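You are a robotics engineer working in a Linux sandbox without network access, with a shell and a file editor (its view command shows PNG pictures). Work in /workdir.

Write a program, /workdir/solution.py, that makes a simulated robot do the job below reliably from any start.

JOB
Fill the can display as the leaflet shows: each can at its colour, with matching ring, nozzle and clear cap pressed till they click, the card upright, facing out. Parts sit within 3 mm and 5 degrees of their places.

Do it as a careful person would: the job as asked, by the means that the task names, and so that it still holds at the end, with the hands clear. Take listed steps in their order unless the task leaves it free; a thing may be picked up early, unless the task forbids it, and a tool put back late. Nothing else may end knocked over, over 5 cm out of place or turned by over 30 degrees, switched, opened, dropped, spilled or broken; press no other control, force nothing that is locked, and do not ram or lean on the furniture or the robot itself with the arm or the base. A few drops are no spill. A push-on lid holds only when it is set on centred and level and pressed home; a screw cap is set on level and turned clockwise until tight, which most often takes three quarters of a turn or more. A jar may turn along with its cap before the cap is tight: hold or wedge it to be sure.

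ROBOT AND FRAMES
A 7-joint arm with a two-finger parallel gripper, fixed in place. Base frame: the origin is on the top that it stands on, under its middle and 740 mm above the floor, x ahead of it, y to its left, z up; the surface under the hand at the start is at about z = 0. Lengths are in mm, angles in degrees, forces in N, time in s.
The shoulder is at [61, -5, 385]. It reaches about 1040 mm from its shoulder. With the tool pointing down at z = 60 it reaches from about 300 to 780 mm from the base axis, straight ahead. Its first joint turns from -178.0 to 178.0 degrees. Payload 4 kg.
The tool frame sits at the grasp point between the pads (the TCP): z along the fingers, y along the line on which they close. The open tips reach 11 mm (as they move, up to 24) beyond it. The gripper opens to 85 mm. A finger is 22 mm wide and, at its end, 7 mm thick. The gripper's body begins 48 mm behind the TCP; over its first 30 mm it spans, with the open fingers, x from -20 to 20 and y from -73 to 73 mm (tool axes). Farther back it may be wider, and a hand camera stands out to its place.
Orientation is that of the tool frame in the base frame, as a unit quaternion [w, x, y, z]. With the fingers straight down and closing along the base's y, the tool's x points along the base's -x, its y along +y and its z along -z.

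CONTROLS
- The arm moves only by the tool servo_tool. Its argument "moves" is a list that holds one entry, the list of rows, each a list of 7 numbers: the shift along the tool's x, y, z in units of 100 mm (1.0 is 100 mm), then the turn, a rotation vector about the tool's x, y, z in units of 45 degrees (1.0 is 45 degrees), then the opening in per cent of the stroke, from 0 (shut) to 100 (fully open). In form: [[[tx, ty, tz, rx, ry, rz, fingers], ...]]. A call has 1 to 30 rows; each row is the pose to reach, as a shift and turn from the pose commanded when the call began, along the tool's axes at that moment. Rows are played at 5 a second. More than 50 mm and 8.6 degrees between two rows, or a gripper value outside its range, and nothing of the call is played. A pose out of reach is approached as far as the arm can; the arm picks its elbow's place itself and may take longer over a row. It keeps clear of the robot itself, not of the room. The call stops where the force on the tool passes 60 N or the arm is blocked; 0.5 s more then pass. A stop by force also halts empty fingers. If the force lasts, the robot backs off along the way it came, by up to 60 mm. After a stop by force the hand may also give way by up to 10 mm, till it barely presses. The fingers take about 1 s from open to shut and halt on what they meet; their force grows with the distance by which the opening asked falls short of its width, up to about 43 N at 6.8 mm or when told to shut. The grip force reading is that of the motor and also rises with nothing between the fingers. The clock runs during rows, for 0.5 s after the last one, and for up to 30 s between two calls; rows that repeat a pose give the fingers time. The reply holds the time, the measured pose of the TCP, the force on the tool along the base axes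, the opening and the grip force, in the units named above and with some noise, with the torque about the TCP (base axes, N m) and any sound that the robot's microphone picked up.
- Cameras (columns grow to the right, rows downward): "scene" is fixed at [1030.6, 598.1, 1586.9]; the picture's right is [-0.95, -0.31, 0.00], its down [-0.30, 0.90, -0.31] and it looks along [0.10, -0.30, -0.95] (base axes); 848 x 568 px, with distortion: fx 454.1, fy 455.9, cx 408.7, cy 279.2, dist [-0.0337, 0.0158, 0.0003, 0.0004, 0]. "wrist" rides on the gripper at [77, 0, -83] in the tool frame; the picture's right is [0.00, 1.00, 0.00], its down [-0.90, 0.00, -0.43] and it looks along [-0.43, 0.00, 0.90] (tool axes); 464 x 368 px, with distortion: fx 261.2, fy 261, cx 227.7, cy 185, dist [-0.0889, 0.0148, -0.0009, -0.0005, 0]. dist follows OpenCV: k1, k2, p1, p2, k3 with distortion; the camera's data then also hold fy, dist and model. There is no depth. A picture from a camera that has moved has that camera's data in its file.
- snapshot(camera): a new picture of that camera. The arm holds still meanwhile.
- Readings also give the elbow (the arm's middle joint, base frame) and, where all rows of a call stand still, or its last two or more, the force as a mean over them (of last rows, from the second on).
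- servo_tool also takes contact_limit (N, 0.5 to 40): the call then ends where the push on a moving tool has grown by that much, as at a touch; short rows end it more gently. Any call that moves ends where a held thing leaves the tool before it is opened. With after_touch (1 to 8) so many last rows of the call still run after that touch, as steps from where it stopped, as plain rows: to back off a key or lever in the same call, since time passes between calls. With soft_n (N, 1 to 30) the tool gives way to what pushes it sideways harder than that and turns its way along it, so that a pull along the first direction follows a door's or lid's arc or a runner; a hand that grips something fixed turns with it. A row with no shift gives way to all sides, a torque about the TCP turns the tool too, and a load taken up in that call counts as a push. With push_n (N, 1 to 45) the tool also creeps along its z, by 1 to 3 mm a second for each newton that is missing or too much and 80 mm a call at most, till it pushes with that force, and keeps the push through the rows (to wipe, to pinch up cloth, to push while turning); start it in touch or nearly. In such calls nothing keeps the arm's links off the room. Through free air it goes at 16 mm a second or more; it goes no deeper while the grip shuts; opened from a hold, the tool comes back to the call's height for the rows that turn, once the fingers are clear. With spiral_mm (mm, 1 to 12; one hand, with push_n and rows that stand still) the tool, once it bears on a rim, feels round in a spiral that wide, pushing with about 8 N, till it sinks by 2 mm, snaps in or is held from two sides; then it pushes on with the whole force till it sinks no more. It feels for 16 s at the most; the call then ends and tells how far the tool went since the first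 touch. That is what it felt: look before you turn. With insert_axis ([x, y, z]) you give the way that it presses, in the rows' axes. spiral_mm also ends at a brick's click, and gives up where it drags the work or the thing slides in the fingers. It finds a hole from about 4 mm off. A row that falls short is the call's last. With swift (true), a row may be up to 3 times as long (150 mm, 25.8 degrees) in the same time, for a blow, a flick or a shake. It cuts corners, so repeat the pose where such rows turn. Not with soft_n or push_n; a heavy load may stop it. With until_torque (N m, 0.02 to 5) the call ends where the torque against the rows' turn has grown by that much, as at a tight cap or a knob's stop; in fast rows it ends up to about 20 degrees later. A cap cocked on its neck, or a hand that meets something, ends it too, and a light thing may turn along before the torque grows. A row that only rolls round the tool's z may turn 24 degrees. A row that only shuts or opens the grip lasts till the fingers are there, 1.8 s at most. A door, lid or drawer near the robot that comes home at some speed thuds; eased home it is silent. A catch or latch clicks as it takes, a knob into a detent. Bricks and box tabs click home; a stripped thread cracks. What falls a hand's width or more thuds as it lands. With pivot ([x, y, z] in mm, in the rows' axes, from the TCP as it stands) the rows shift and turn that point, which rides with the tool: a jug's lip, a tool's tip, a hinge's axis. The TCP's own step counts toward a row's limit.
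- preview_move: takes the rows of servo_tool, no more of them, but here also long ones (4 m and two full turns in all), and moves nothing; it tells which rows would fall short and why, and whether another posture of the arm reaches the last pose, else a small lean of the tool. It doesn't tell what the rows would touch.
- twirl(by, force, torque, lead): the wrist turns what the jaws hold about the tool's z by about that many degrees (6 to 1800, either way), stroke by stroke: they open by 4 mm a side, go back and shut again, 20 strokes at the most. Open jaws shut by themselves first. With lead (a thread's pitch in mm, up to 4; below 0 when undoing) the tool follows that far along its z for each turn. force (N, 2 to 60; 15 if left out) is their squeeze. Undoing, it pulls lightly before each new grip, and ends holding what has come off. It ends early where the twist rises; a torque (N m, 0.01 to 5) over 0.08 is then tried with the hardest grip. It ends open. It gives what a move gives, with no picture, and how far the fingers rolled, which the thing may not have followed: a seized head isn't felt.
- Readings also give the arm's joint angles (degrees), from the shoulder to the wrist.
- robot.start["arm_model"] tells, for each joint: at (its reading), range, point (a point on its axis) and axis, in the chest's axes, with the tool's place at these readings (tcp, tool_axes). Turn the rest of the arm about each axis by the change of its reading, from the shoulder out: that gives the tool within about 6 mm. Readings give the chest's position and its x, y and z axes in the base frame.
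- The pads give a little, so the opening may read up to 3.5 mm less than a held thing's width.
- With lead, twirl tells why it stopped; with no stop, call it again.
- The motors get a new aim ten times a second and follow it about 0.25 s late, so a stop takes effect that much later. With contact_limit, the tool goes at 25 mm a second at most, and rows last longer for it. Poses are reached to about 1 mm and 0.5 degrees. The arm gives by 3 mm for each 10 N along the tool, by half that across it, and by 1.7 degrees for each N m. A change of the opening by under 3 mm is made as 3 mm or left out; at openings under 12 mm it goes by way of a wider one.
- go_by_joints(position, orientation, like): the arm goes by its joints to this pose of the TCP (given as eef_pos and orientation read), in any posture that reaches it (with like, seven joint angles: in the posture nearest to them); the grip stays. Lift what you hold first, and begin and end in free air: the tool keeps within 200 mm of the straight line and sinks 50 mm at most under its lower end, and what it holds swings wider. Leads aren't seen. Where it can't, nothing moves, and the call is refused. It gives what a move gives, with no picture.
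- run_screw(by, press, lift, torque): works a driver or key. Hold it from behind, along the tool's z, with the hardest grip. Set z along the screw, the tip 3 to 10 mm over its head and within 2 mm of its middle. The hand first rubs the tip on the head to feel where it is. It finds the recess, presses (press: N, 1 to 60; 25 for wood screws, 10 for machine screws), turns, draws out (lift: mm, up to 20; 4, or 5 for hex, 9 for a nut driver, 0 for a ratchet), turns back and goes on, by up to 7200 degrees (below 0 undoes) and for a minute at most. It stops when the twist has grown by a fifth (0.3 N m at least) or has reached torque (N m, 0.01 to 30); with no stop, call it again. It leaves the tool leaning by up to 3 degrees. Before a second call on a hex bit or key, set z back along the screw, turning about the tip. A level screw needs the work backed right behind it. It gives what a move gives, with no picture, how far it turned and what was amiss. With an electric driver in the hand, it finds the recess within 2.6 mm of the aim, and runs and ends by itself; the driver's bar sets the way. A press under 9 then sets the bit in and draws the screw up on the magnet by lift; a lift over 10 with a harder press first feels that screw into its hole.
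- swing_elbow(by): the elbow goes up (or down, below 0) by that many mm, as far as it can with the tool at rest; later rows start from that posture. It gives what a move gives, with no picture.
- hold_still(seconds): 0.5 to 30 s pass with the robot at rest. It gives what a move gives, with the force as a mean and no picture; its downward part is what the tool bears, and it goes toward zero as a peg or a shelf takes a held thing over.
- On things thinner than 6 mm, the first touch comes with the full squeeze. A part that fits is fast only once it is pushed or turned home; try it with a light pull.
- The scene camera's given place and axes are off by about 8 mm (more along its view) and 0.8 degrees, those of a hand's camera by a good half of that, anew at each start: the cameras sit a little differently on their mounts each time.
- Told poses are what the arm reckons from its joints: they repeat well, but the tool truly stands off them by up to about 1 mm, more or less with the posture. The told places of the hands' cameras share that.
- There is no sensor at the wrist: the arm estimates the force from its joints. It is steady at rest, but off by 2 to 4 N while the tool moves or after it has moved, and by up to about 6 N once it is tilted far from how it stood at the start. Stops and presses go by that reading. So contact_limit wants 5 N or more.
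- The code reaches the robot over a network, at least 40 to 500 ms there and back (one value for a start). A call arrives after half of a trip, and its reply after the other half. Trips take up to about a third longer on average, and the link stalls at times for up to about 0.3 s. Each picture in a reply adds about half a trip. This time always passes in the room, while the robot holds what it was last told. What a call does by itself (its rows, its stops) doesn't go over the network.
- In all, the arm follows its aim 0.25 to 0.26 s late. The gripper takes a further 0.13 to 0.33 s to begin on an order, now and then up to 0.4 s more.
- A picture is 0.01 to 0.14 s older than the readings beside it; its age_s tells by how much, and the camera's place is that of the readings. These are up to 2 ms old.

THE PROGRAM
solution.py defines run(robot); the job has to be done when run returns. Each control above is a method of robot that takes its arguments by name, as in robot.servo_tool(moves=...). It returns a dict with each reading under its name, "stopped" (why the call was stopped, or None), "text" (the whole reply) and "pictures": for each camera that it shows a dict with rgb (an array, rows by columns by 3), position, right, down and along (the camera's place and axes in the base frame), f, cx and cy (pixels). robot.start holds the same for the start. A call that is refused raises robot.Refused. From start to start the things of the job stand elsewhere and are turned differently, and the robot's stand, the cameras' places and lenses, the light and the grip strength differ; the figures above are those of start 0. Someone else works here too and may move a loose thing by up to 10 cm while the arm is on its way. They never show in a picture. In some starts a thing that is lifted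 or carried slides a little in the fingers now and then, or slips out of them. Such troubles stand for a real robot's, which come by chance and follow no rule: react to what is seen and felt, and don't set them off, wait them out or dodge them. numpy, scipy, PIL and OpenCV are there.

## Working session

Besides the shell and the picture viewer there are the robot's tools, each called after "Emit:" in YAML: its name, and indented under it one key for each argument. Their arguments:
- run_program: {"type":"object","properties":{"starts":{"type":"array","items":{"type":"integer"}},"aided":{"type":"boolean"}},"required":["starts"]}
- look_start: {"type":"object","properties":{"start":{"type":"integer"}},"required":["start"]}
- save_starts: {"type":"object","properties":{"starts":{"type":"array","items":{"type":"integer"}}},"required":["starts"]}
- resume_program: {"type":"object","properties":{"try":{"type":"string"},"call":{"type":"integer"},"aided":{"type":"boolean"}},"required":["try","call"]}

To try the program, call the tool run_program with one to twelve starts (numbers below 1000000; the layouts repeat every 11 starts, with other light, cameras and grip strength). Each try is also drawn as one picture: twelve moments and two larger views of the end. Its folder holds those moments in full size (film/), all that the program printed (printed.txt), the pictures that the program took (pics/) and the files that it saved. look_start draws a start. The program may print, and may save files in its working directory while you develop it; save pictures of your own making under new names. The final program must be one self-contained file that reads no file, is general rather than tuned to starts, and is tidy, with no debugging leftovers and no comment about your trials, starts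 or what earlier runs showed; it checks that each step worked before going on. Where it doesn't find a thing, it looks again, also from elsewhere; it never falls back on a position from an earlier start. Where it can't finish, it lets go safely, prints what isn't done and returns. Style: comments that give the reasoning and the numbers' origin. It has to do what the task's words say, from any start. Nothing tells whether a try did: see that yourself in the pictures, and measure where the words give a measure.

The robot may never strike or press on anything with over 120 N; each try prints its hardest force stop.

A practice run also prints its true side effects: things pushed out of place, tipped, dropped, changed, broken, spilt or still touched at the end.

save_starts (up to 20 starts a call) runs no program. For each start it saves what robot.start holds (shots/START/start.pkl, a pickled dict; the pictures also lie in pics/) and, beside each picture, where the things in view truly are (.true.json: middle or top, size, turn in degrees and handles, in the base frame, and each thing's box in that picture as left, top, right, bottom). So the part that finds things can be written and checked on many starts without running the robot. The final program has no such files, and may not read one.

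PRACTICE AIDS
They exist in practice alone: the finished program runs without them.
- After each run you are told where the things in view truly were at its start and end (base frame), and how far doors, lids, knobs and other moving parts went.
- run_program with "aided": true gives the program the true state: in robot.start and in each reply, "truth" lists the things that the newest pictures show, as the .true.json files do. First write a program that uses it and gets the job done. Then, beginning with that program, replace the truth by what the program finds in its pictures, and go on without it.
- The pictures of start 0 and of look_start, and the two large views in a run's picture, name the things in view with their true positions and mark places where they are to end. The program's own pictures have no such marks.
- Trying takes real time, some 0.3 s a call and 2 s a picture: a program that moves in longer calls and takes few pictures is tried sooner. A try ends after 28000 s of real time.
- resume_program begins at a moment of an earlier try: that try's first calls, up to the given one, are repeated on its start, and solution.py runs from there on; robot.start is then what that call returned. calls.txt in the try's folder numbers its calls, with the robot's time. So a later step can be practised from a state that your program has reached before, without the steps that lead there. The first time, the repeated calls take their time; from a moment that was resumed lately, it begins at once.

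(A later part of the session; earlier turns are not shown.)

Emit:
run_program:
  starts: [64,65,66,67,68,69,70,71,72,73,74,75]
  aided: true

```text
start 64: the program ran to its end; ended at 1647 s after 949 calls; force stops 0; side effects: none; picture: runs/038_start64/film.png
truly, at the start (base frame, mm): can display holder middle [592.0, 117.0, 15.0], turned -150.0 degrees; red pocket can middle [822.0, -307.0, 22.0], turned 43.0 degrees; yellow pocket can middle [833.0, -211.0, 63.0], turned -49.0 degrees; green pocket can middle [677.0, -131.0, 71.0], turned 142.0 degrees; blue pocket can middle [748.0, -48.0, 71.0], turned -135.0 degrees; display card middle [838.0, -18.0, 41.0], turned 135.0 degrees; red colour ring middle [446.0, 302.0, 14.0], turned 135.0 degrees; spray nozzle middle [438.0, 421.0, 16.0], turned -150.0 degrees; clear overcap middle [392.0, 471.0, 28.0], turned -150.0 degrees; yellow colour ring middle [360.0, 118.0, 6.0], turned 42.0 degrees; spray nozzle middle [383.0, 378.0, 16.0], turned 49.0 degrees; clear overcap middle [268.0, 392.0, 25.0], turned 12.0 degrees; green colour ring middle [517.0, 408.0, 10.0], turned 34.0 degrees; spray nozzle middle [366.0, 282.0, 16.0], turned 131.0 degrees; clear overcap middle [180.0, 344.0, 20.0], turned -179.0 degrees; blue colour ring middle [400.0, 203.0, 12.0], turned -24.0 degrees
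truly, at the end (base frame, mm): can display holder middle [592.0, 117.0, 15.0], turned -150.0 degrees; red pocket can middle [695.0, 155.0, 71.0], turned 143.0 degrees; yellow pocket can middle [632.0, 119.0, 71.0], turned 15.0 degrees; green pocket can middle [570.0, 83.0, 71.0], turned 172.0 degrees; blue pocket can middle [508.0, 47.0, 71.0], turned -136.0 degrees; display card middle [571.0, 152.0, 41.0], turned -150.0 degrees; red colour ring middle [695.0, 155.0, 118.0], turned 118.0 degrees; spray nozzle middle [508.0, 47.0, 134.0], turned 104.0 degrees; clear overcap middle [508.0, 47.0, 128.0], turned 153.0 degrees; yellow colour ring middle [632.0, 119.0, 118.0], turned -166.0 degrees; spray nozzle middle [570.0, 83.0, 134.0], turned 19.0 degrees; clear overcap middle [570.0, 83.0, 128.0], turned -107.0 degrees; green colour ring middle [570.0, 83.0, 118.0], turned 2.0 degrees; spray nozzle middle [632.0, 119.0, 134.0], turned 101.0 degrees; clear overcap middle [632.0, 119.0, 128.0], turned 118.0 degrees; blue colour ring middle [508.0, 47.0, 118.0], turned -14.0 degrees
The display is filled.

start 65: the program ran to its end; ended at 839 s after 419 calls; force stops 0; side effects: none; picture: runs/038_start65/film.png
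truly, at the start (base frame, mm): can display holder middle [461.0, -103.0, 15.0], turned 123.0 degrees; red pocket can middle [191.0, -244.0, 71.0], turned -101.0 degrees; yellow pocket can middle [120.0, -306.0, 63.0], turned -113.0 degrees; green pocket can middle [260.0, -205.0, 71.0], turned 137.0 degrees; blue pocket can middle [321.0, -240.0, 71.0], turned -19.0 degrees; display card middle [354.0, -352.0, 41.0], turned 47.0 degrees; red colour ring middle [635.0, 33.0, 14.0], turned -23.0 degrees; spray nozzle middle [755.0, 40.0, 16.0], turned 45.0 degrees; clear overcap middle [805.0, 141.0, 28.0], turned -173.0 degrees; yellow colour ring middle [546.0, 158.0, 14.0], turned 45.0 degrees; spray nozzle middle [741.0, 95.0, 16.0], turned -28.0 degrees; clear overcap middle [674.0, 223.0, 28.0], turned 60.0 degrees; green colour ring middle [675.0, -30.0, 11.0], turned 19.0 degrees; spray nozzle middle [649.0, 171.0, 16.0], turned -73.0 degrees; clear overcap middle [769.0, 245.0, 20.0], turned -171.0 degrees; blue colour ring middle [600.0, 117.0, 14.0], turned -134.0 degrees
truly, at the end (base frame, mm): can display holder middle [462.0, -103.0, 15.0], turned 123.0 degrees; red pocket can middle [505.0, -204.0, 71.0], turned -45.0 degrees; yellow pocket can middle [466.0, -143.0, 71.0], turned -69.0 degrees; green pocket can middle [427.0, -82.0, 71.0], turned 167.0 degrees; blue pocket can middle [388.0, -22.0, 71.0], turned -8.0 degrees; display card middle [354.0, -352.0, 41.0], turned 47.0 degrees; red colour ring middle [635.0, 33.0, 14.0], turned -23.0 degrees; spray nozzle middle [755.0, 40.0, 16.0], turned 45.0 degrees; clear overcap middle [805.0, 141.0, 28.0], turned -173.0 degrees; yellow colour ring middle [466.0, -143.0, 118.0], turned -144.0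 degrees; spray nozzle middle [741.0, 95.0, 16.0], turned -28.0 degrees; clear overcap middle [674.0, 223.0, 28.0], turned 60.0 degrees; green colour ring middle [675.0, -30.0, 11.0], turned 19.0 degrees; spray nozzle middle [649.0, 171.0, 16.0], turned -73.0 degrees; clear overcap middle [769.0, 245.0, 20.0], turned -171.0 degrees; blue colour ring middle [600.0, 117.0, 14.0], turned -134.0 degrees
the yellow ring did not click; trying again
the yellow ring did not click; trying again
the hand finds no room to take the yellow ring; trying again
the hand finds no room to take the yellow ring; trying again
the hand finds no room to take the yellow ring; trying again
the hand finds no room to take the yellow ring; trying again
the yellow ring did not click; trying again
Stopped: the yellow ring could not be fitted.
Not done: red ring, yellow ring, green ring, blue ring, nozzle, nozzle, nozzle, nozzle, cap, cap, cap, cap, card.

start 66: the program ran to its end; ended at 1538 s after 840 calls; force stops 0; side effects: none; picture: runs/038_start66/film.png
truly, at the start (base frame, mm): can display holder middle [505.0, 114.0, 15.0], turned -30.0 degrees; red pocket can middle [406.0, -227.0, 71.0], turned 144.0 degrees; yellow pocket can middle [510.0, -186.0, 71.0], turned -177.0 degrees; green pocket can middle [414.0, -133.0, 71.0], turned -153.0 degrees; blue pocket can middle [551.0, -112.0, 71.0], turned -168.0 degrees; display card middle [603.0, -178.0, 41.0], turned 83.0 degrees; red colour ring middle [538.0, 316.0, 14.0], turned 101.0 degrees; spray nozzle middle [605.0, 412.0, 16.0], turned 90.0 degrees; clear overcap middle [619.0, 516.0, 28.0], turned 80.0 degrees; yellow colour ring middle [366.0, 293.0, 6.0], turned 81.0 degrees; spray nozzle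 middle [528.0, 412.0, 16.0], turned 90.0 degrees; clear overcap middle [534.0, 460.0, 28.0], turned 177.0 degrees; green colour ring middle [653.0, 432.0, 11.0], turned -86.0 degrees; spray nozzle middle [500.0, 415.0, 16.0], turned 170.0 degrees; clear overcap middle [384.0, 565.0, 20.0], turned 106.0 degrees; blue colour ring middle [464.0, 327.0, 14.0], turned 139.0 degrees
truly, at the end (base frame, mm): can display holder middle [506.0, 114.0, 15.0], turned -30.0 degrees; red pocket can middle [422.0, 184.0, 71.0], turned -148.0 degrees; yellow pocket can middle [484.0, 148.0, 71.0], turned -166.0 degrees; green pocket can middle [546.0, 111.0, 71.0], turned -116.0 degrees; blue pocket can middle [608.0, 75.0, 71.0], turned -138.0 degrees; display card middle [485.0, 79.0, 41.0], turned -30.0 degrees; red colour ring middle [422.0, 184.0, 118.0], turned 98.0 degrees; spray nozzle middle [608.0, 75.0, 134.0], turned 68.0 degrees; clear overcap middle [608.0, 75.0, 128.0], turned 33.0 degrees; yellow colour ring middle [484.0, 148.0, 118.0], turned 11.0 degrees; spray nozzle middle [546.0, 111.0, 134.0], turned 26.0 degrees; clear overcap middle [546.0, 111.0, 128.0], turned 155.0 degrees; green colour ring middle [546.0, 111.0, 118.0], turned -6.0 degrees; spray nozzle middle [484.0, 148.0, 134.0], turned 159.0 degrees; clear overcap middle [484.0, 148.0, 128.0], turned 54.0 degrees; blue colour ring middle [608.0, 75.0, 118.0], turned 112.0 degrees
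the cap is no longer where it was; trying again
The display is filled.

start 67: the program ran to its end; ended at 1213 s after 667 calls; force stops 0; side effects: none; picture: runs/038_start67/film.png
truly, at the start (base frame, mm): can display holder middle [682.0, 90.0, 15.0], turned 124.0 degrees; red pocket can middle [806.0, -217.0, 71.0], turned -42.0 degrees; yellow pocket can middle [874.0, -147.0, 71.0], turned -116.0 degrees; green pocket can middle [656.0, -76.0, 22.0], turned -136.0 degrees; blue pocket can middle [787.0, -94.0, 71.0], turned -129.0 degrees; display card middle [909.0, -89.0, 41.0], turned 135.0 degrees; red colour ring middle [506.0, 250.0, 14.0], turned 57.0 degrees; spray nozzle middle [526.0, 330.0, 16.0], turned 135.0 degrees; clear overcap middle [467.0, 406.0, 28.0], turned 160.0 degrees; yellow colour ring middle [415.0, 88.0, 14.0], turned 93.0 degrees; spray nozzle middle [471.0, 276.0, 16.0], turned 135.0 degrees; clear overcap middle [407.0, 346.0, 28.0], turned -92.0 degrees; green colour ring middle [571.0, 285.0, 14.0], turned 135.0 degrees; spray nozzle middle [417.0, 222.0, 16.0], turned 135.0 degrees; clear overcap middle [298.0, 317.0, 20.0], turned -173.0 degrees; blue colour ring middle [455.0, 196.0, 14.0], turned -60.0 degrees
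truly, at the end (base frame, mm): can display holder middle [682.0, 90.0, 15.0], turned 124.0 degrees; red pocket can middle [728.0, -10.0, 71.0], turned -28.0 degrees; yellow pocket can middle [687.0, 50.0, 71.0], turned -140.0 degrees; green pocket can middle [648.0, 109.0, 71.0], turned 70.0 degrees; blue pocket can middle [607.0, 169.0, 71.0], turned -128.0 degrees; display card middle [909.0, -89.0, 41.0], turned 135.0 degrees; red colour ring middle [610.0, -80.0, 6.0], turned 68.0 degrees; spray nozzle middle [526.0, 330.0, 16.0], turned 135.0 degrees; clear overcap middle [467.0, 406.0, 28.0], turned 160.0 degrees; yellow colour ring middle [415.0, 88.0, 14.0], turned 93.0 degrees; spray nozzle middle [471.0, 276.0, 16.0], turned 135.0 degrees; clear overcap middle [407.0, 346.0, 28.0], turned -92.0 degrees; green colour ring middle [571.0, 285.0, 14.0], turned 135.0 degrees; spray nozzle middle [417.0, 222.0, 16.0], turned 135.0 degrees; clear overcap middle [298.0, 317.0, 20.0], turned -173.0 degrees; blue colour ring middle [607.0, 169.0, 118.0], turned -178.0 degrees
the red ring is no longer where it was; trying again
the red ring slipped out of the fingers; trying again
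the fingers did not close on the red ring; trying again
the red ring slipped out of the fingers; trying again
Stopped: the red ring could not be fitted.
Not done: red ring, yellow ring, green ring, nozzle, nozzle, nozzle, nozzle, cap, cap, cap, cap, card.

start 68: the program ran to its end; ended at 1746 s after 838 calls; force stops 0; side effects: none; picture: runs/038_start68/film.png
truly, at the start (base frame, mm): can display holder middle [656.0, 69.0, 15.0], turned 23.0 degrees; red pocket can middle [778.0, -256.0, 71.0], turned 157.0 degrees; yellow pocket can middle [881.0, -172.0, 71.0], turned -45.0 degrees; green pocket can middle [743.0, -153.0, 71.0], turned -139.0 degrees; blue pocket can middle [787.0, -73.0, 71.0], turned -101.0 degrees; display card middle [898.0, -73.0, 41.0], turned 131.0 degrees; red colour ring middle [568.0, 200.0, 6.0], turned 72.0 degrees; spray nozzle middle [526.0, 331.0, 16.0], turned 135.0 degrees; clear overcap middle [453.0, 411.0, 28.0], turned 47.0 degrees; yellow colour ring middle [438.0, 87.0, 11.0], turned -14.0 degrees; spray nozzle middle [458.0, 235.0, 16.0], turned -43.0 degrees; clear overcap middle [356.0, 372.0, 20.0], turned 61.0 degrees; green colour ring middle [595.0, 267.0, 14.0], turned -142.0 degrees; spray nozzle middle [417.0, 222.0, 16.0], turned 135.0 degrees; clear overcap middle [244.0, 238.0, 23.0], turned 69.0 degrees; blue colour ring middle [479.0, 148.0, 14.0], turned 142.0 degrees
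truly, at the end (base frame, mm): can display holder middle [656.0, 69.0, 15.0], turned 23.0 degrees; red pocket can middle [550.0, 43.0, 71.0], turned 153.0 degrees; yellow pocket can middle [616.0, 72.0, 71.0], turned -142.0 degrees; green pocket can middle [683.0, 99.0, 71.0], turned -126.0 degrees; blue pocket can middle [749.0, 127.0, 71.0], turned -93.0 degrees; display card middle [672.0, 31.0, 41.0], turned 23.0 degrees; red colour ring middle [550.0, 43.0, 118.0], turned 135.0 degrees; spray nozzle middle [749.0, 127.0, 134.0], turned 105.0 degrees; clear overcap middle [749.0, 127.0, 128.0], turned 11.0 degrees; yellow colour ring middle [616.0, 72.0, 118.0], turned 172.0 degrees; spray nozzle middle [683.0, 99.0, 134.0], turned -62.0 degrees; clear overcap middle [683.0, 99.0, 128.0], turned 19.0 degrees; green colour ring middle [683.0, 99.0, 118.0], turned -158.0 degrees; spray nozzle middle [616.0, 72.0, 134.0], turned 109.0 degrees; clear overcap middle [616.0, 72.0, 128.0], turned 65.0 degrees; blue colour ring middle [749.0, 127.0, 118.0], turned 123.0 degrees
The display is filled.

start 69: the program ran to its end; ended at 1707 s after 977 calls; force stops 0; side effects: none; picture: runs/038_start69/film.png
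truly, at the start (base frame, mm): can display holder middle [517.0, 191.0, 15.0], turned 173.0 degrees; red pocket can middle [699.0, -147.0, 71.0], turned 173.0 degrees; yellow pocket can middle [775.0, -70.0, 71.0], turned 113.0 degrees; green pocket can middle [616.0, -49.0, 71.0], turned -137.0 degrees; blue pocket can middle [664.0, 2.0, 71.0], turned 79.0 degrees; display card middle [768.0, 36.0, 41.0], turned 133.0 degrees; red colour ring middle [375.0, 372.0, 14.0], turned 135.0 degrees; spray nozzle middle [384.0, 472.0, 16.0], turned 135.0 degrees; clear overcap middle [173.0, 462.0, 20.0], turned -32.0 degrees; yellow colour ring middle [266.0, 263.0, 14.0], turned 135.0 degrees; spray nozzle middle [322.0, 449.0, 16.0], turned -38.0 degrees; clear overcap middle [278.0, 470.0, 28.0], turned 135.0 degrees; green colour ring middle [449.0, 453.0, 14.0], turned -109.0 degrees; spray nozzle middle [270.0, 353.0, 16.0], turned 67.0 degrees; clear overcap middle [314.0, 530.0, 28.0], turned -164.0 degrees; blue colour ring middle [321.0, 318.0, 14.0], turned 135.0 degrees
truly, at the end (base frame, mm): can display holder middle [517.0, 191.0, 15.0], turned 173.0 degrees; red pocket can middle [622.0, 160.0, 71.0], turned -159.0 degrees; yellow pocket can middle [551.0, 169.0, 71.0], turned 142.0 degrees; green pocket can middle [479.0, 177.0, 71.0], turned -126.0 degrees; blue pocket can middle [408.0, 187.0, 71.0], turned 101.0 degrees; display card middle [522.0, 231.0, 41.0], turned 173.0 degrees; red colour ring middle [622.0, 160.0, 118.0], turned 98.0 degrees; spray nozzle middle [408.0, 187.0, 134.0], turned 97.0 degrees; clear overcap middle [551.0, 169.0, 128.0], turned -82.0 degrees; yellow colour ring middle [551.0, 169.0, 118.0], turned 156.0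 degrees; spray nozzle middle [479.0, 177.0, 134.0], turned 13.0 degrees; clear overcap middle [479.0, 177.0, 128.0], turned 91.0 degrees; green colour ring middle [479.0, 177.0, 118.0], turned -138.0 degrees; spray nozzle middle [551.0, 169.0, 134.0], turned 37.0 degrees; clear overcap middle [408.0, 187.0, 128.0], turned 153.0 degrees; blue colour ring middle [408.0, 187.0, 118.0], turned 127.0 degrees
The display is filled.

start 70: the program ran to its end; ended at 1959 s after 923 calls; force stops 0; side effects: none; picture: runs/038_start70/film.png
truly, at the start (base frame, mm): can display holder middle [557.0, 90.0, 15.0], turned 141.0 degrees; red pocket can middle [763.0, -201.0, 71.0], turned 144.0 degrees; yellow pocket can middle [820.0, -102.0, 71.0], turned -136.0 degrees; green pocket can middle [684.0, -85.0, 71.0], turned 131.0 degrees; blue pocket can middle [761.0, -42.0, 71.0], turned -136.0 degrees; display card middle [851.0, -13.0, 41.0], turned 134.0 degrees; red colour ring middle [456.0, 266.0, 14.0], turned -95.0 degrees; spray nozzle middle [380.0, 405.0, 16.0], turned -117.0 degrees; clear overcap middle [323.0, 421.0, 28.0], turned -65.0 degrees; yellow colour ring middle [337.0, 193.0, 14.0], turned 135.0 degrees; spray nozzle middle [365.0, 342.0, 16.0], turned 5.0 degrees; clear overcap middle [351.0, 504.0, 20.0], turned -123.0 degrees; green colour ring middle [525.0, 340.0, 14.0], turned 41.0 degrees; spray nozzle middle [352.0, 280.0, 16.0], turned -172.0 degrees; clear overcap middle [204.0, 358.0, 20.0], turned 63.0 degrees; blue colour ring middle [390.0, 237.0, 14.0], turned -129.0 degrees
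truly, at the end (base frame, mm): can display holder middle [557.0, 90.0, 15.0], turned 141.0 degrees; red pocket can middle [623.0, 38.0, 52.0], turned 144.0 degrees; yellow pocket can middle [573.0, 54.0, 71.0], turned -137.0 degrees; green pocket can middle [518.0, 99.0, 71.0], turned 142.0 degrees; blue pocket can middle [462.0, 144.0, 71.0], turned -127.0 degrees; display card middle [851.0, -13.0, 41.0], turned 134.0 degrees; spray nozzle middle [380.0, 405.0, 16.0], turned -117.0 degrees; clear overcap middle [323.0, 421.0, 28.0], turned -65.0 degrees; yellow colour ring middle [573.0, 54.0, 118.0], turned -167.0 degrees; spray nozzle middle [365.0, 342.0, 16.0], turned 5.0 degrees; clear overcap middle [351.0, 504.0, 20.0], turned -123.0 degrees; green colour ring middle [525.0, 340.0, 14.0], turned 41.0 degrees; spray nozzle middle [352.0, 280.0, 16.0], turned -172.0 degrees; clear overcap middle [204.0, 358.0, 20.0], turned 63.0 degrees; blue colour ring middle [462.0, 144.0, 118.0], turned -112.0 degrees; spray nozzle middle [233.0, 288.0, 16.0], turned -66.0 degrees
the yellow can is no longer where it was; trying again
the red ring did not click; trying again
the red ring fell off its can; trying again
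Stopped: the red ring is nowhere to be seen.
Not done: red ring, green ring, nozzle, nozzle, nozzle, nozzle, cap, cap, cap, cap, card.

start 71: the program ran to its end; ended at 1542 s after 771 calls; force stops 0; side effects: none; picture: runs/038_start71/film.png
truly, at the start (base frame, mm): can display holder middle [622.0, 51.0, 15.0], turned -8.0 degrees; red pocket can middle [819.0, -225.0, 71.0], turned 79.0 degrees; yellow pocket can middle [889.0, -305.0, 63.0], turned 169.0 degrees; green pocket can middle [741.0, -165.0, 71.0], turned 121.0 degrees; blue pocket can middle [790.0, -103.0, 71.0], turned 162.0 degrees; display card middle [896.0, -50.0, 41.0], turned 138.0 degrees; red colour ring middle [511.0, 221.0, 14.0], turned 17.0 degrees; spray nozzle middle [526.0, 330.0, 16.0], turned 135.0 degrees; clear overcap middle [432.0, 406.0, 26.0], turned -29.0 degrees; yellow colour ring middle [383.0, 117.0, 14.0], turned 27.0 degrees; spray nozzle middle [501.0, 296.0, 16.0], turned -47.0 degrees; clear overcap middle [296.0, 313.0, 20.0], turned -146.0 degrees; green colour ring middle [628.0, 283.0, 10.0], turned 44.0 degrees; spray nozzle middle [422.0, 197.0, 16.0], turned 162.0 degrees; clear overcap middle [363.0, 257.0, 28.0], turned 49.0 degrees; blue colour ring middle [448.0, 151.0, 14.0], turned -83.0 degrees
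truly, at the end (base frame, mm): can display holder middle [622.0, 51.0, 15.0], turned -8.0 degrees; red pocket can middle [518.0, 83.0, 71.0], turned -39.0 degrees; yellow pocket can middle [590.0, 74.0, 71.0], turned 159.0 degrees; green pocket can middle [660.0, 63.0, 71.0], turned 123.0 degrees; blue pocket can middle [732.0, 54.0, 71.0], turned 178.0 degrees; display card middle [896.0, -50.0, 41.0], turned 138.0 degrees; red colour ring middle [518.0, 83.0, 118.0], turned -6.0 degrees; spray nozzle middle [732.0, 54.0, 134.0], turned 100.0 degrees; clear overcap middle [432.0, 406.0, 26.0], turned -29.0 degrees; yellow colour ring middle [590.0, 74.0, 118.0], turned -169.0 degrees; spray nozzle middle [660.0, 63.0, 134.0], turned -80.0 degrees; clear overcap middle [296.0, 313.0, 20.0], turned -146.0 degrees; green colour ring middle [660.0, 63.0, 118.0], turned 57.0 degrees; spray nozzle middle [590.0, 74.0, 134.0], turned 107.0 degrees; clear overcap middle [389.0, 163.0, 28.0], turned 49.0 degrees; blue colour ring middle [732.0, 54.0, 118.0], turned -66.0 degrees
the nozzle is no longer where it was; trying again
the nozzle slipped out of the fingers; trying again
the hand finds no room to take the cap; trying again
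the hand finds no room to take the cap; trying again
the hand finds no room to take the cap; trying again
the hand finds no room to take the cap; trying again
the hand finds no room to take the cap; trying again
the hand finds no room to take the cap; trying again
the hand finds no room to take the cap; trying again
Stopped: the cap could not be fitted.
Not done: cap, cap, cap, cap, card.

start 72: the program ran to its end; ended at 580 s after 273 calls; force stops 0; side effects: none; picture: runs/038_start72/film.png
truly, at the start (base frame, mm): can display holder middle [362.0, 320.0, 15.0], turned -172.0 degrees; red pocket can middle [254.0, 0.0, 71.0], turned -35.0 degrees; yellow pocket can middle [356.0, 13.0, 71.0], turned 172.0 degrees; green pocket can middle [273.0, 140.0, 71.0], turned -53.0 degrees; blue pocket can middle [353.0, 144.0, 71.0], turned 148.0 degrees; display card middle [446.0, 43.0, 41.0], turned 82.0 degrees; red colour ring middle [401.0, 561.0, 14.0], turned 88.0 degrees; spray nozzle middle [455.0, 612.0, 16.0], turned 90.0 degrees; clear overcap middle [292.0, 761.0, 20.0], turned -63.0 degrees; yellow colour ring middle [215.0, 527.0, 14.0], turned -49.0 degrees; spray nozzle middle [378.0, 612.0, 16.0], turned 90.0 degrees; clear overcap middle [379.0, 686.0, 28.0], turned 90.0 degrees; green colour ring middle [502.0, 549.0, 11.0], turned 165.0 degrees; spray nozzle middle [301.0, 612.0, 16.0], turned 90.0 degrees; clear overcap middle [452.0, 683.0, 28.0], turned -146.0 degrees; blue colour ring middle [301.0, 548.0, 14.0], turned 90.0 degrees
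truly, at the end (base frame, mm): can display holder middle [362.0, 320.0, 15.0], turned -172.0 degrees; red pocket can middle [471.0, 318.0, 71.0], turned 21.0 degrees; yellow pocket can middle [399.0, 307.0, 71.0], turned -147.0 degrees; green pocket can middle [329.0, 297.0, 71.0], turned -35.0 degrees; blue pocket can middle [257.0, 286.0, 71.0], turned 165.0 degrees; display card middle [446.0, 43.0, 41.0], turned 82.0 degrees; red colour ring middle [401.0, 561.0, 14.0], turned 88.0 degrees; spray nozzle middle [455.0, 612.0, 16.0], turned 90.0 degrees; clear overcap middle [292.0, 761.0, 20.0], turned -63.0 degrees; yellow colour ring middle [380.0, 468.0, 6.0], turned 100.0 degrees; spray nozzle middle [378.0, 612.0, 16.0], turned 90.0 degrees; clear overcap middle [378.0, 686.0, 28.0], turned 90.0 degrees; green colour ring middle [502.0, 549.0, 11.0], turned 165.0 degrees; spray nozzle middle [301.0, 612.0, 16.0], turned 90.0 degrees; clear overcap middle [452.0, 683.0, 28.0], turned -146.0 degrees; blue colour ring middle [302.0, 548.0, 14.0], turned 90.0 degrees
the hand finds no room to take the yellow ring; trying again
the hand finds no room to take the yellow ring; trying again
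the hand finds no room to take the yellow ring; trying again
the hand finds no room to take the yellow ring; trying again
the hand finds no room to take the yellow ring; trying again
the hand finds no room to take the yellow ring; trying again
Stopped: the yellow ring could not be fitted.
Not done: red ring, yellow ring, green ring, blue ring, nozzle, nozzle, nozzle, nozzle, cap, cap, cap, cap, card.

start 73: the program ran to its end; ended at 1637 s after 808 calls; force stops 0; side effects: none; picture: runs/038_start73/film.png
truly, at the start (base frame, mm): can display holder middle [384.0, 344.0, 15.0], turned 71.0 degrees; red pocket can middle [281.0, -119.0, 22.0], turned -179.0 degrees; yellow pocket can middle [363.0, -72.0, 63.0], turned 46.0 degrees; green pocket can middle [267.0, 132.0, 71.0], turned 137.0 degrees; blue pocket can middle [392.0, 132.0, 71.0], turned 112.0 degrees; display card middle [441.0, 49.0, 41.0], turned 87.0 degrees; red colour ring middle [364.0, 550.0, 14.0], turned -74.0 degrees; spray nozzle middle [456.0, 612.0, 16.0], turned 90.0 degrees; clear overcap middle [415.0, 759.0, 20.0], turned 4.0 degrees; yellow colour ring middle [225.0, 548.0, 14.0], turned 90.0 degrees; spray nozzle middle [369.0, 617.0, 16.0], turned 145.0 degrees; clear overcap middle [456.0, 693.0, 28.0], turned 5.0 degrees; green colour ring middle [456.0, 548.0, 14.0], turned 90.0 degrees; spray nozzle middle [302.0, 612.0, 16.0], turned 90.0 degrees; clear overcap middle [254.0, 676.0, 28.0], turned -45.0 degrees; blue colour ring middle [302.0, 548.0, 14.0], turned 90.0 degrees
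truly, at the end (base frame, mm): can display holder middle [384.0, 344.0, 15.0], turned 71.0 degrees; red pocket can middle [332.0, 248.0, 71.0], turned -151.0 degrees; yellow pocket can middle [355.0, 316.0, 71.0], turned 106.0 degrees; green pocket can middle [378.0, 384.0, 71.0], turned 162.0 degrees; blue pocket can middle [402.0, 452.0, 71.0], turned 139.0 degrees; display card middle [441.0, 49.0, 41.0], turned 87.0 degrees; red colour ring middle [332.0, 248.0, 118.0], turned -95.0 degrees; spray nozzle middle [402.0, 452.0, 134.0], turned 83.0 degrees; clear overcap middle [415.0, 759.0, 20.0], turned 4.0 degrees; yellow colour ring middle [355.0, 316.0, 118.0], turned -34.0 degrees; spray nozzle middle [378.0, 384.0, 134.0], turned 145.0 degrees; clear overcap middle [456.0, 693.0, 28.0], turned 4.0 degrees; green colour ring middle [378.0, 384.0, 118.0], turned 86.0 degrees; spray nozzle middle [355.0, 316.0, 134.0], turned 60.0 degrees; clear overcap middle [254.0, 676.0, 28.0], turned -45.0 degrees; blue colour ring middle [402.0, 452.0, 118.0], turned 103.0 degrees
the green can slipped out of the fingers; trying again
the nozzle is no longer where it was; trying again
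Stopped: the cap could not be fitted.
Not done: cap, cap, cap, cap, card.

start 74: the program ran to its end; ended at 670 s after 282 calls; force stops 0; side effects: none; picture: runs/038_start74/film.png
truly, at the start (base frame, mm): can display holder middle [655.0, 55.0, 15.0], turned -112.0 degrees; red pocket can middle [822.0, -254.0, 71.0], turned -3.0 degrees; yellow pocket can middle [878.0, -170.0, 71.0], turned 26.0 degrees; green pocket can middle [719.0, -143.0, 71.0], turned 118.0 degrees; blue pocket can middle [770.0, -80.0, 71.0], turned 101.0 degrees; display card middle [867.0, -50.0, 41.0], turned 144.0 degrees; red colour ring middle [541.0, 241.0, 14.0], turned -13.0 degrees; spray nozzle middle [526.0, 331.0, 16.0], turned 135.0 degrees; clear overcap middle [425.0, 437.0, 20.0], turned 101.0 degrees; yellow colour ring middle [428.0, 76.0, 10.0], turned 149.0 degrees; spray nozzle middle [431.0, 266.0, 16.0], turned -141.0 degrees; clear overcap middle [419.0, 328.0, 28.0], turned 135.0 degrees; green colour ring middle [623.0, 285.0, 11.0], turned -120.0 degrees; spray nozzle middle [448.0, 199.0, 16.0], turned -63.0 degrees; clear overcap middle [251.0, 249.0, 20.0], turned -97.0 degrees; blue colour ring middle [530.0, 139.0, 6.0], turned -53.0 degrees
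truly, at the end (base frame, mm): can display holder middle [655.0, 55.0, 15.0], turned -112.0 degrees; red pocket can middle [713.0, 148.0, 71.0], turned 18.0 degrees; yellow pocket can middle [685.0, 81.0, 71.0], turned 98.0 degrees; green pocket can middle [658.0, 15.0, 71.0], turned 130.0 degrees; blue pocket can middle [631.0, -52.0, 71.0], turned 124.0 degrees; display card middle [867.0, -50.0, 41.0], turned 144.0 degrees; red colour ring middle [541.0, 241.0, 14.0], turned -12.0 degrees; spray nozzle middle [526.0, 331.0, 16.0], turned 135.0 degrees; clear overcap middle [425.0, 437.0, 20.0], turned 101.0 degrees; yellow colour ring middle [431.0, -441.0, 6.0], turned 116.0 degrees; spray nozzle middle [431.0, 266.0, 16.0], turned -141.0 degrees; clear overcap middle [419.0, 328.0, 28.0], turned 135.0 degrees; green colour ring middle [623.0, 285.0, 11.0], turned -120.0 degrees; spray nozzle middle [448.0, 199.0, 16.0], turned -63.0 degrees; clear overcap middle [251.0, 249.0, 20.0], turned -97.0 degrees; blue colour ring middle [530.0, 139.0, 6.0], turned -53.0 degrees
the hand finds no room to take the yellow ring; trying again
the hand finds no room to take the yellow ring; trying again
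the hand finds no room to take the yellow ring; trying again
the hand finds no room to take the yellow ring; trying again
the hand finds no room to take the yellow ring; trying again
the hand finds no room to take the yellow ring; trying again
the hand finds no room to take the yellow ring; trying again
Stopped: the yellow ring could not be fitted.
Not done: red ring, yellow ring, green ring, blue ring, nozzle, nozzle, nozzle, nozzle, cap, cap, cap, cap, card.

start 75: the program ran to its end; ended at 2194 s after 1060 calls; force stops 0; side effects: cd cap3 on the floor; picture: runs/038_start75/film.png
truly, at the start (base frame, mm): can display holder middle [592.0, 117.0, 15.0], turned -150.0 degrees; red pocket can middle [822.0, -307.0, 22.0], turned 43.0 degrees; yellow pocket can middle [833.0, -211.0, 63.0], turned -49.0 degrees; green pocket can middle [677.0, -131.0, 71.0], turned 142.0 degrees; blue pocket can middle [748.0, -48.0, 71.0], turned -135.0 degrees; display card middle [838.0, -18.0, 41.0], turned 135.0 degrees; red colour ring middle [446.0, 302.0, 14.0], turned 135.0 degrees; spray nozzle middle [438.0, 421.0, 16.0], turned -150.0 degrees; clear overcap middle [392.0, 471.0, 28.0], turned -150.0 degrees; yellow colour ring middle [360.0, 118.0, 6.0], turned 42.0 degrees; spray nozzle middle [383.0, 378.0, 16.0], turned 49.0 degrees; clear overcap middle [268.0, 392.0, 25.0], turned 12.0 degrees; green colour ring middle [517.0, 408.0, 10.0], turned 34.0 degrees; spray nozzle middle [366.0, 282.0, 16.0], turned 131.0 degrees; clear overcap middle [180.0, 344.0, 20.0], turned -179.0 degrees; blue colour ring middle [400.0, 203.0, 12.0], turned -24.0 degrees
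truly, at the end (base frame, mm): can display holder middle [592.0, 117.0, 15.0], turned -150.0 degrees; red pocket can middle [694.0, 155.0, 71.0], turned 66.0 degrees; yellow pocket can middle [632.0, 119.0, 71.0], turned 10.0 degrees; green pocket can middle [569.0, 82.0, 71.0], turned 167.0 degrees; blue pocket can middle [508.0, 46.0, 71.0], turned -133.0 degrees; display card middle [838.0, -18.0, 41.0], turned 135.0 degrees; red colour ring middle [694.0, 155.0, 118.0], turned 109.0 degrees; spray nozzle middle [508.0, 46.0, 134.0], turned 110.0 degrees; clear overcap middle [392.0, 471.0, 28.0], turned -150.0 degrees; yellow colour ring middle [632.0, 119.0, 118.0], turned -180.0 degrees; spray nozzle middle [569.0, 82.0, 134.0], turned -16.0 degrees; clear overcap middle [268.0, 392.0, 25.0], turned 12.0 degrees; green colour ring middle [569.0, 82.0, 118.0], turned -3.0 degrees; spray nozzle middle [632.0, 119.0, 134.0], turned 73.0 degrees; clear overcap middle [180.0, 344.0, 20.0], turned -179.0 degrees; blue colour ring middle [508.0, 46.0, 118.0], turned 14.0 degrees
the red can slipped out of the fingers; trying again
the yellow ring slipped out of the fingers; trying again
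the yellow ring slipped out of the fingers; trying again
the nozzle slipped out of the fingers; trying again
the cap is no longer where it was; trying again
the cap slipped out of the fingers; trying again
Stopped: the cap is nowhere to be seen.
Not done: cap, cap, cap, cap, card.
```

```bash
cd /workdir/my; cat lg.sh; f(){ grep -v " \. \| pic \|cand \|SURVEY" /workdir/runs/038_start$1/log.txt | cut -c1-175; }; f 70 | grep -n "PART\|TROUBLE" | head -30; f 70 | grep -B45 -A3 "PART yellow can\|PART red can" | tail -5 >/dev/null; f 70 | awk '/PART red can/{p=1} p' | head -50
```

```text
#!/bin/bash
# lg.sh RUN FROM TO [all]  : compact log
f=$(ls -d /workdir/runs/$1* | head -1)/log.txt
awk -v a=$2 -v b=$3 '$1>=a && $1<=b' $f | sed -E 's/^ *([0-9]+) +([0-9]+)\.[0-9] c *[0-9]+ +/\1 /; s/  +/ /g; s/\[ /[/g; s/ \]/]/g' | { if [ "$4" = all ]; then grep -v " cand \| pic "; else grep -v "^[0-9]* \. \| pic \| cand "; fi; } | cut -c1-${W:-200}
28:  45  123.5 c  63  #### PART green can green
48:  70  196.1 c  64  #### PART blue can blue
67:  95  244.6 c  65  #### PART red can red
86: 120  293.1 c  67  #### PART yellow can yellow
92: 132  330.9 c  67   !! TROUBLE the yellow can is no longer where it was
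149: 319  738.6 c  86   !! TROUBLE the yellow ring cannot be made out
150: 319  738.6 c  86  #### PART yellow ring yellow
173: 360  807.2 c  89  #### PART blue ring blue
193: 391  856.5 c  91  #### PART red ring red
282: 559 1098.0 c  97      !! TROUBLE the red ring did not click
330: 672 1307.8 c 103      !! TROUBLE the red ring fell off its can
  95  244.6 c  65  #### PART red can red
  95  244.6 c  65  > pick red can
  96  246.6 c  65   > inspect red can
 101  257.1 c  66   = red can [ 763.2 -202.4   70.5] t0 y-1 ERR [ 0.2 -1.4 -0.5] tilt 0/0 pres [0.86, 0.62]
 101  257.1 c  66   take c0.3 [ 762.1 -202.1   98.9] lean10 head-197 q [-16.  63.   0.  44.   0.  63.  -1.]
 105  267.6 c  66   place red can [ 763.2 -202.3   70.5] t0 y-1 ERR [ 0.2 -1.3 -0.5] tilt 0/0 pres 0.72 1.00
 108  274.2 c  66   place red can [ 763.2 -202.8   70.5] t0 y-1 ERR [ 0.2 -1.8 -0.5] tilt 0/0 pres 0.54 1.00
 110  278.0 c  66   took [-14.5   0.   89.7] pitch 170.0
 111  280.1 c  66  > deliver red can True
 111  280.1 c  66   bring True [628.7   6.7  98.9] lean10 head-174 q [ 0. 44.  0. 91. -2. 36.  7.]
 113  283.3 c  66   gripfit [-0.  0.] p0 s[716.] | [-0.   0.7] p0 s[739.] | [-1.5  2.5] p0 s[834.] | [0.2 2.6] p-1 s[855.]
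 113  283.3 c  66   grip [-14.5   0.   89.7] pitch 170.0 red can [629.8   6.7 137.2] t0 y-174 ERR [ 0.8 -0.3  0.2] tilt 0/0
 113  283.3 c  66   display True holder [557.7  89.1  15. ] t0 y141 ERR [ 0.7 -0.9  0. ] tilt 0/0 dyaw-0.1 pres 1.00 0.93 []
 113  283.3 c  66   > insert red can
 115  285.2 c  66    gripfit [0. 0.] p0 s[591.] | [ 0.  -0.7] p0 s[592.] | [-1.6  2.6] p0 s[669.] | [1.  3.3] p-2 s[719.]
 115  285.2 c  66    grip [-14.5   0.   89.7] pitch 170.0 red can [630.4   7.  104.6] t0 y-174 ERR [ 0.4 -1.   0.6] tilt 0/0
 115  285.2 c  67    display True holder [557.7  89.1  15. ] t0 y141 ERR [ 0.7 -0.9  0. ] tilt 0/0 dyaw-0.1 pres 1.00 0.90 []
 117  289.9 c  67    > leave red can True
 120  293.1 c  67     display True holder [557.6  89.4  15. ] t0 y141 ERR [ 0.6 -0.6  0. ] tilt 0/0 dyaw-0.0 pres 1.00 0.92 ['red can [633.1   7.4  70.5] t0 y141 ERR [ 3.1 -0.
 120  293.1 c  67  #### PART yellow can yellow
 120  293.1 c  67  > pick yellow can
 121  295.2 c  67   > inspect yellow can
 126  314.9 c  67   = yellow can [ 820.  -103.3   70.5] t0 y-3 ERR [-0.  -1.3 -0.5] tilt 0/0 pres [0.85, 0.24]
 126  314.9 c  67   take c0.4 [ 818.8 -103.3   98.9] lean10 head-182 q [-8. 72.  0. 24. -1. 74.  7.]
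 129  324.3 c  67   place yellow can [ 817.1 -103.1   70.5] t0 y-4 ERR [-2.9 -1.1 -0.5] tilt 0/0 pres 0.06 1.00
 132  330.9 c  67   !! TROUBLE the yellow can is no longer where it was
 133  332.9 c  67  > pick yellow can
 134  334.6 c  67   > inspect yellow can
 138  353.1 c  68   = yellow can [ 819.2 -101.9   70.5] t0 y-0 ERR [-0.8  0.1 -0.5] tilt 0/0 pres [0.74, 0.3]
 138  353.1 c  68   take c0.4 [ 818.  -101.8   98.9] lean10 head-187 q [-8. 71.  0. 25. -0. 73.  1.]
 141  362.2 c  68   place yellow can [ 817.2 -102.8   70.5] t0 y-0 ERR [-2.8 -0.8 -0.5] tilt 0/0 pres 0.05 1.00
 144  368.9 c  68   place yellow can [ 816.3 -102.7   70.5] t0 y-0 ERR [-3.7 -0.7 -0.5] tilt 0/0 pres -0.16 1.00
 146  372.2 c  68   took [-15.    0.   90.1] pitch 170.0
 147  373.9 c  68  > deliver yellow can True
 147  373.9 c  68   bring True [573.4  52.9  99.3] lean10 head-189 q [  8.  39.   0. 102.   6.  30. -21.]
 150  379.5 c  68   gripfit [-0.  0.] p0 s[390.] | [  0.  -11.3] p0 s[370.] | [-6.4  4.6] p0 s[512.] | [-6.2  2.7] p3 s[550.]
 152  381.1 c  68   gripfit [0. 0.] p0 s[356.] | [0.  0.7] p0 s[384.] | [-3.1  9.7] p-0 s[252.] | [22.1  4.1] p-12 s[622.]
 152  381.1 c  68   grip [-15.    0.   90.1] pitch 170.0 yellow can [573.9  52.7 136.7] t0 y171 ERR [ -4.1  -0.3 -35.3] tilt 0/0
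 152  381.1 c  69   display True holder [557.2  89.2  15. ] t0 y141 ERR [ 0.2 -0.8  0. ] tilt 0/0 dyaw-0.1 pres 1.00 0.79 []
 152  381.1 c  69   > insert yellow can
 154  383.2 c  69    gripfit [-0.  0.] p0 s[503.] | [-0.   0.7] p0 s[518.] | [-5.6  2.7] p-0 s[653.] | [-5.9  2.7] p0 s[652.]
 154  383.2 c  69    grip [-15.    0.   90.1] pitch 170.0 yellow can [573.8  52.7 104.6] t0 y171 ERR [-3.2 -0.3 -0.4] tilt 0/0
 154  383.2 c  69    display True holder [557.2  89.2  15. ] t0 y141 ERR [ 0.2 -0.8  0. ] tilt 0/0 dyaw-0.2 pres 1.00 0.71 []
 159  389.3 c  69    gripfit [0. 0.] p0 s[523.] | [ -0.  -10.7] p0 s[487.] | [-5.6  2.8] p-0 s[692.] | [-5.7  2.7] p0 s[692.]
 161  390.9 c  69    gripfit [0. 0.] p0 s[361.] | [  0.  -11.3] p0 s[363.] | [-5.6  2.8] p0 s[549.] | [-6.7  2.8] p3 s[479.]
 161  390.9 c  69    grip [-9.  -0.  88.3] pitch 170.0 yellow can [579.2  51.6 107. ] t0 y171 ERR [  2.2  -1.4 -33. ] tilt 0/0
 161  390.9 c  69    display True holder [557.3  89.2  15. ] t0 y141 ERR [ 0.3 -0.8  0. ] tilt 0/0 dyaw-0.2 pres 1.00 0.71 []
 163  395.7 c  69    > leave yellow can True
 166  399.1 c  69     display True holder [557.8  89.   15. ] t0 y141 ERR [ 0.8 -1.   0. ] tilt 0/0 dyaw-0.1 pres 0.98 0.81 ['yellow can [574.4  53.2  70.5] t0 y141 ERR [ 1.4 
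 166  399.1 c  69  #### ARRANGE yellow ring
```

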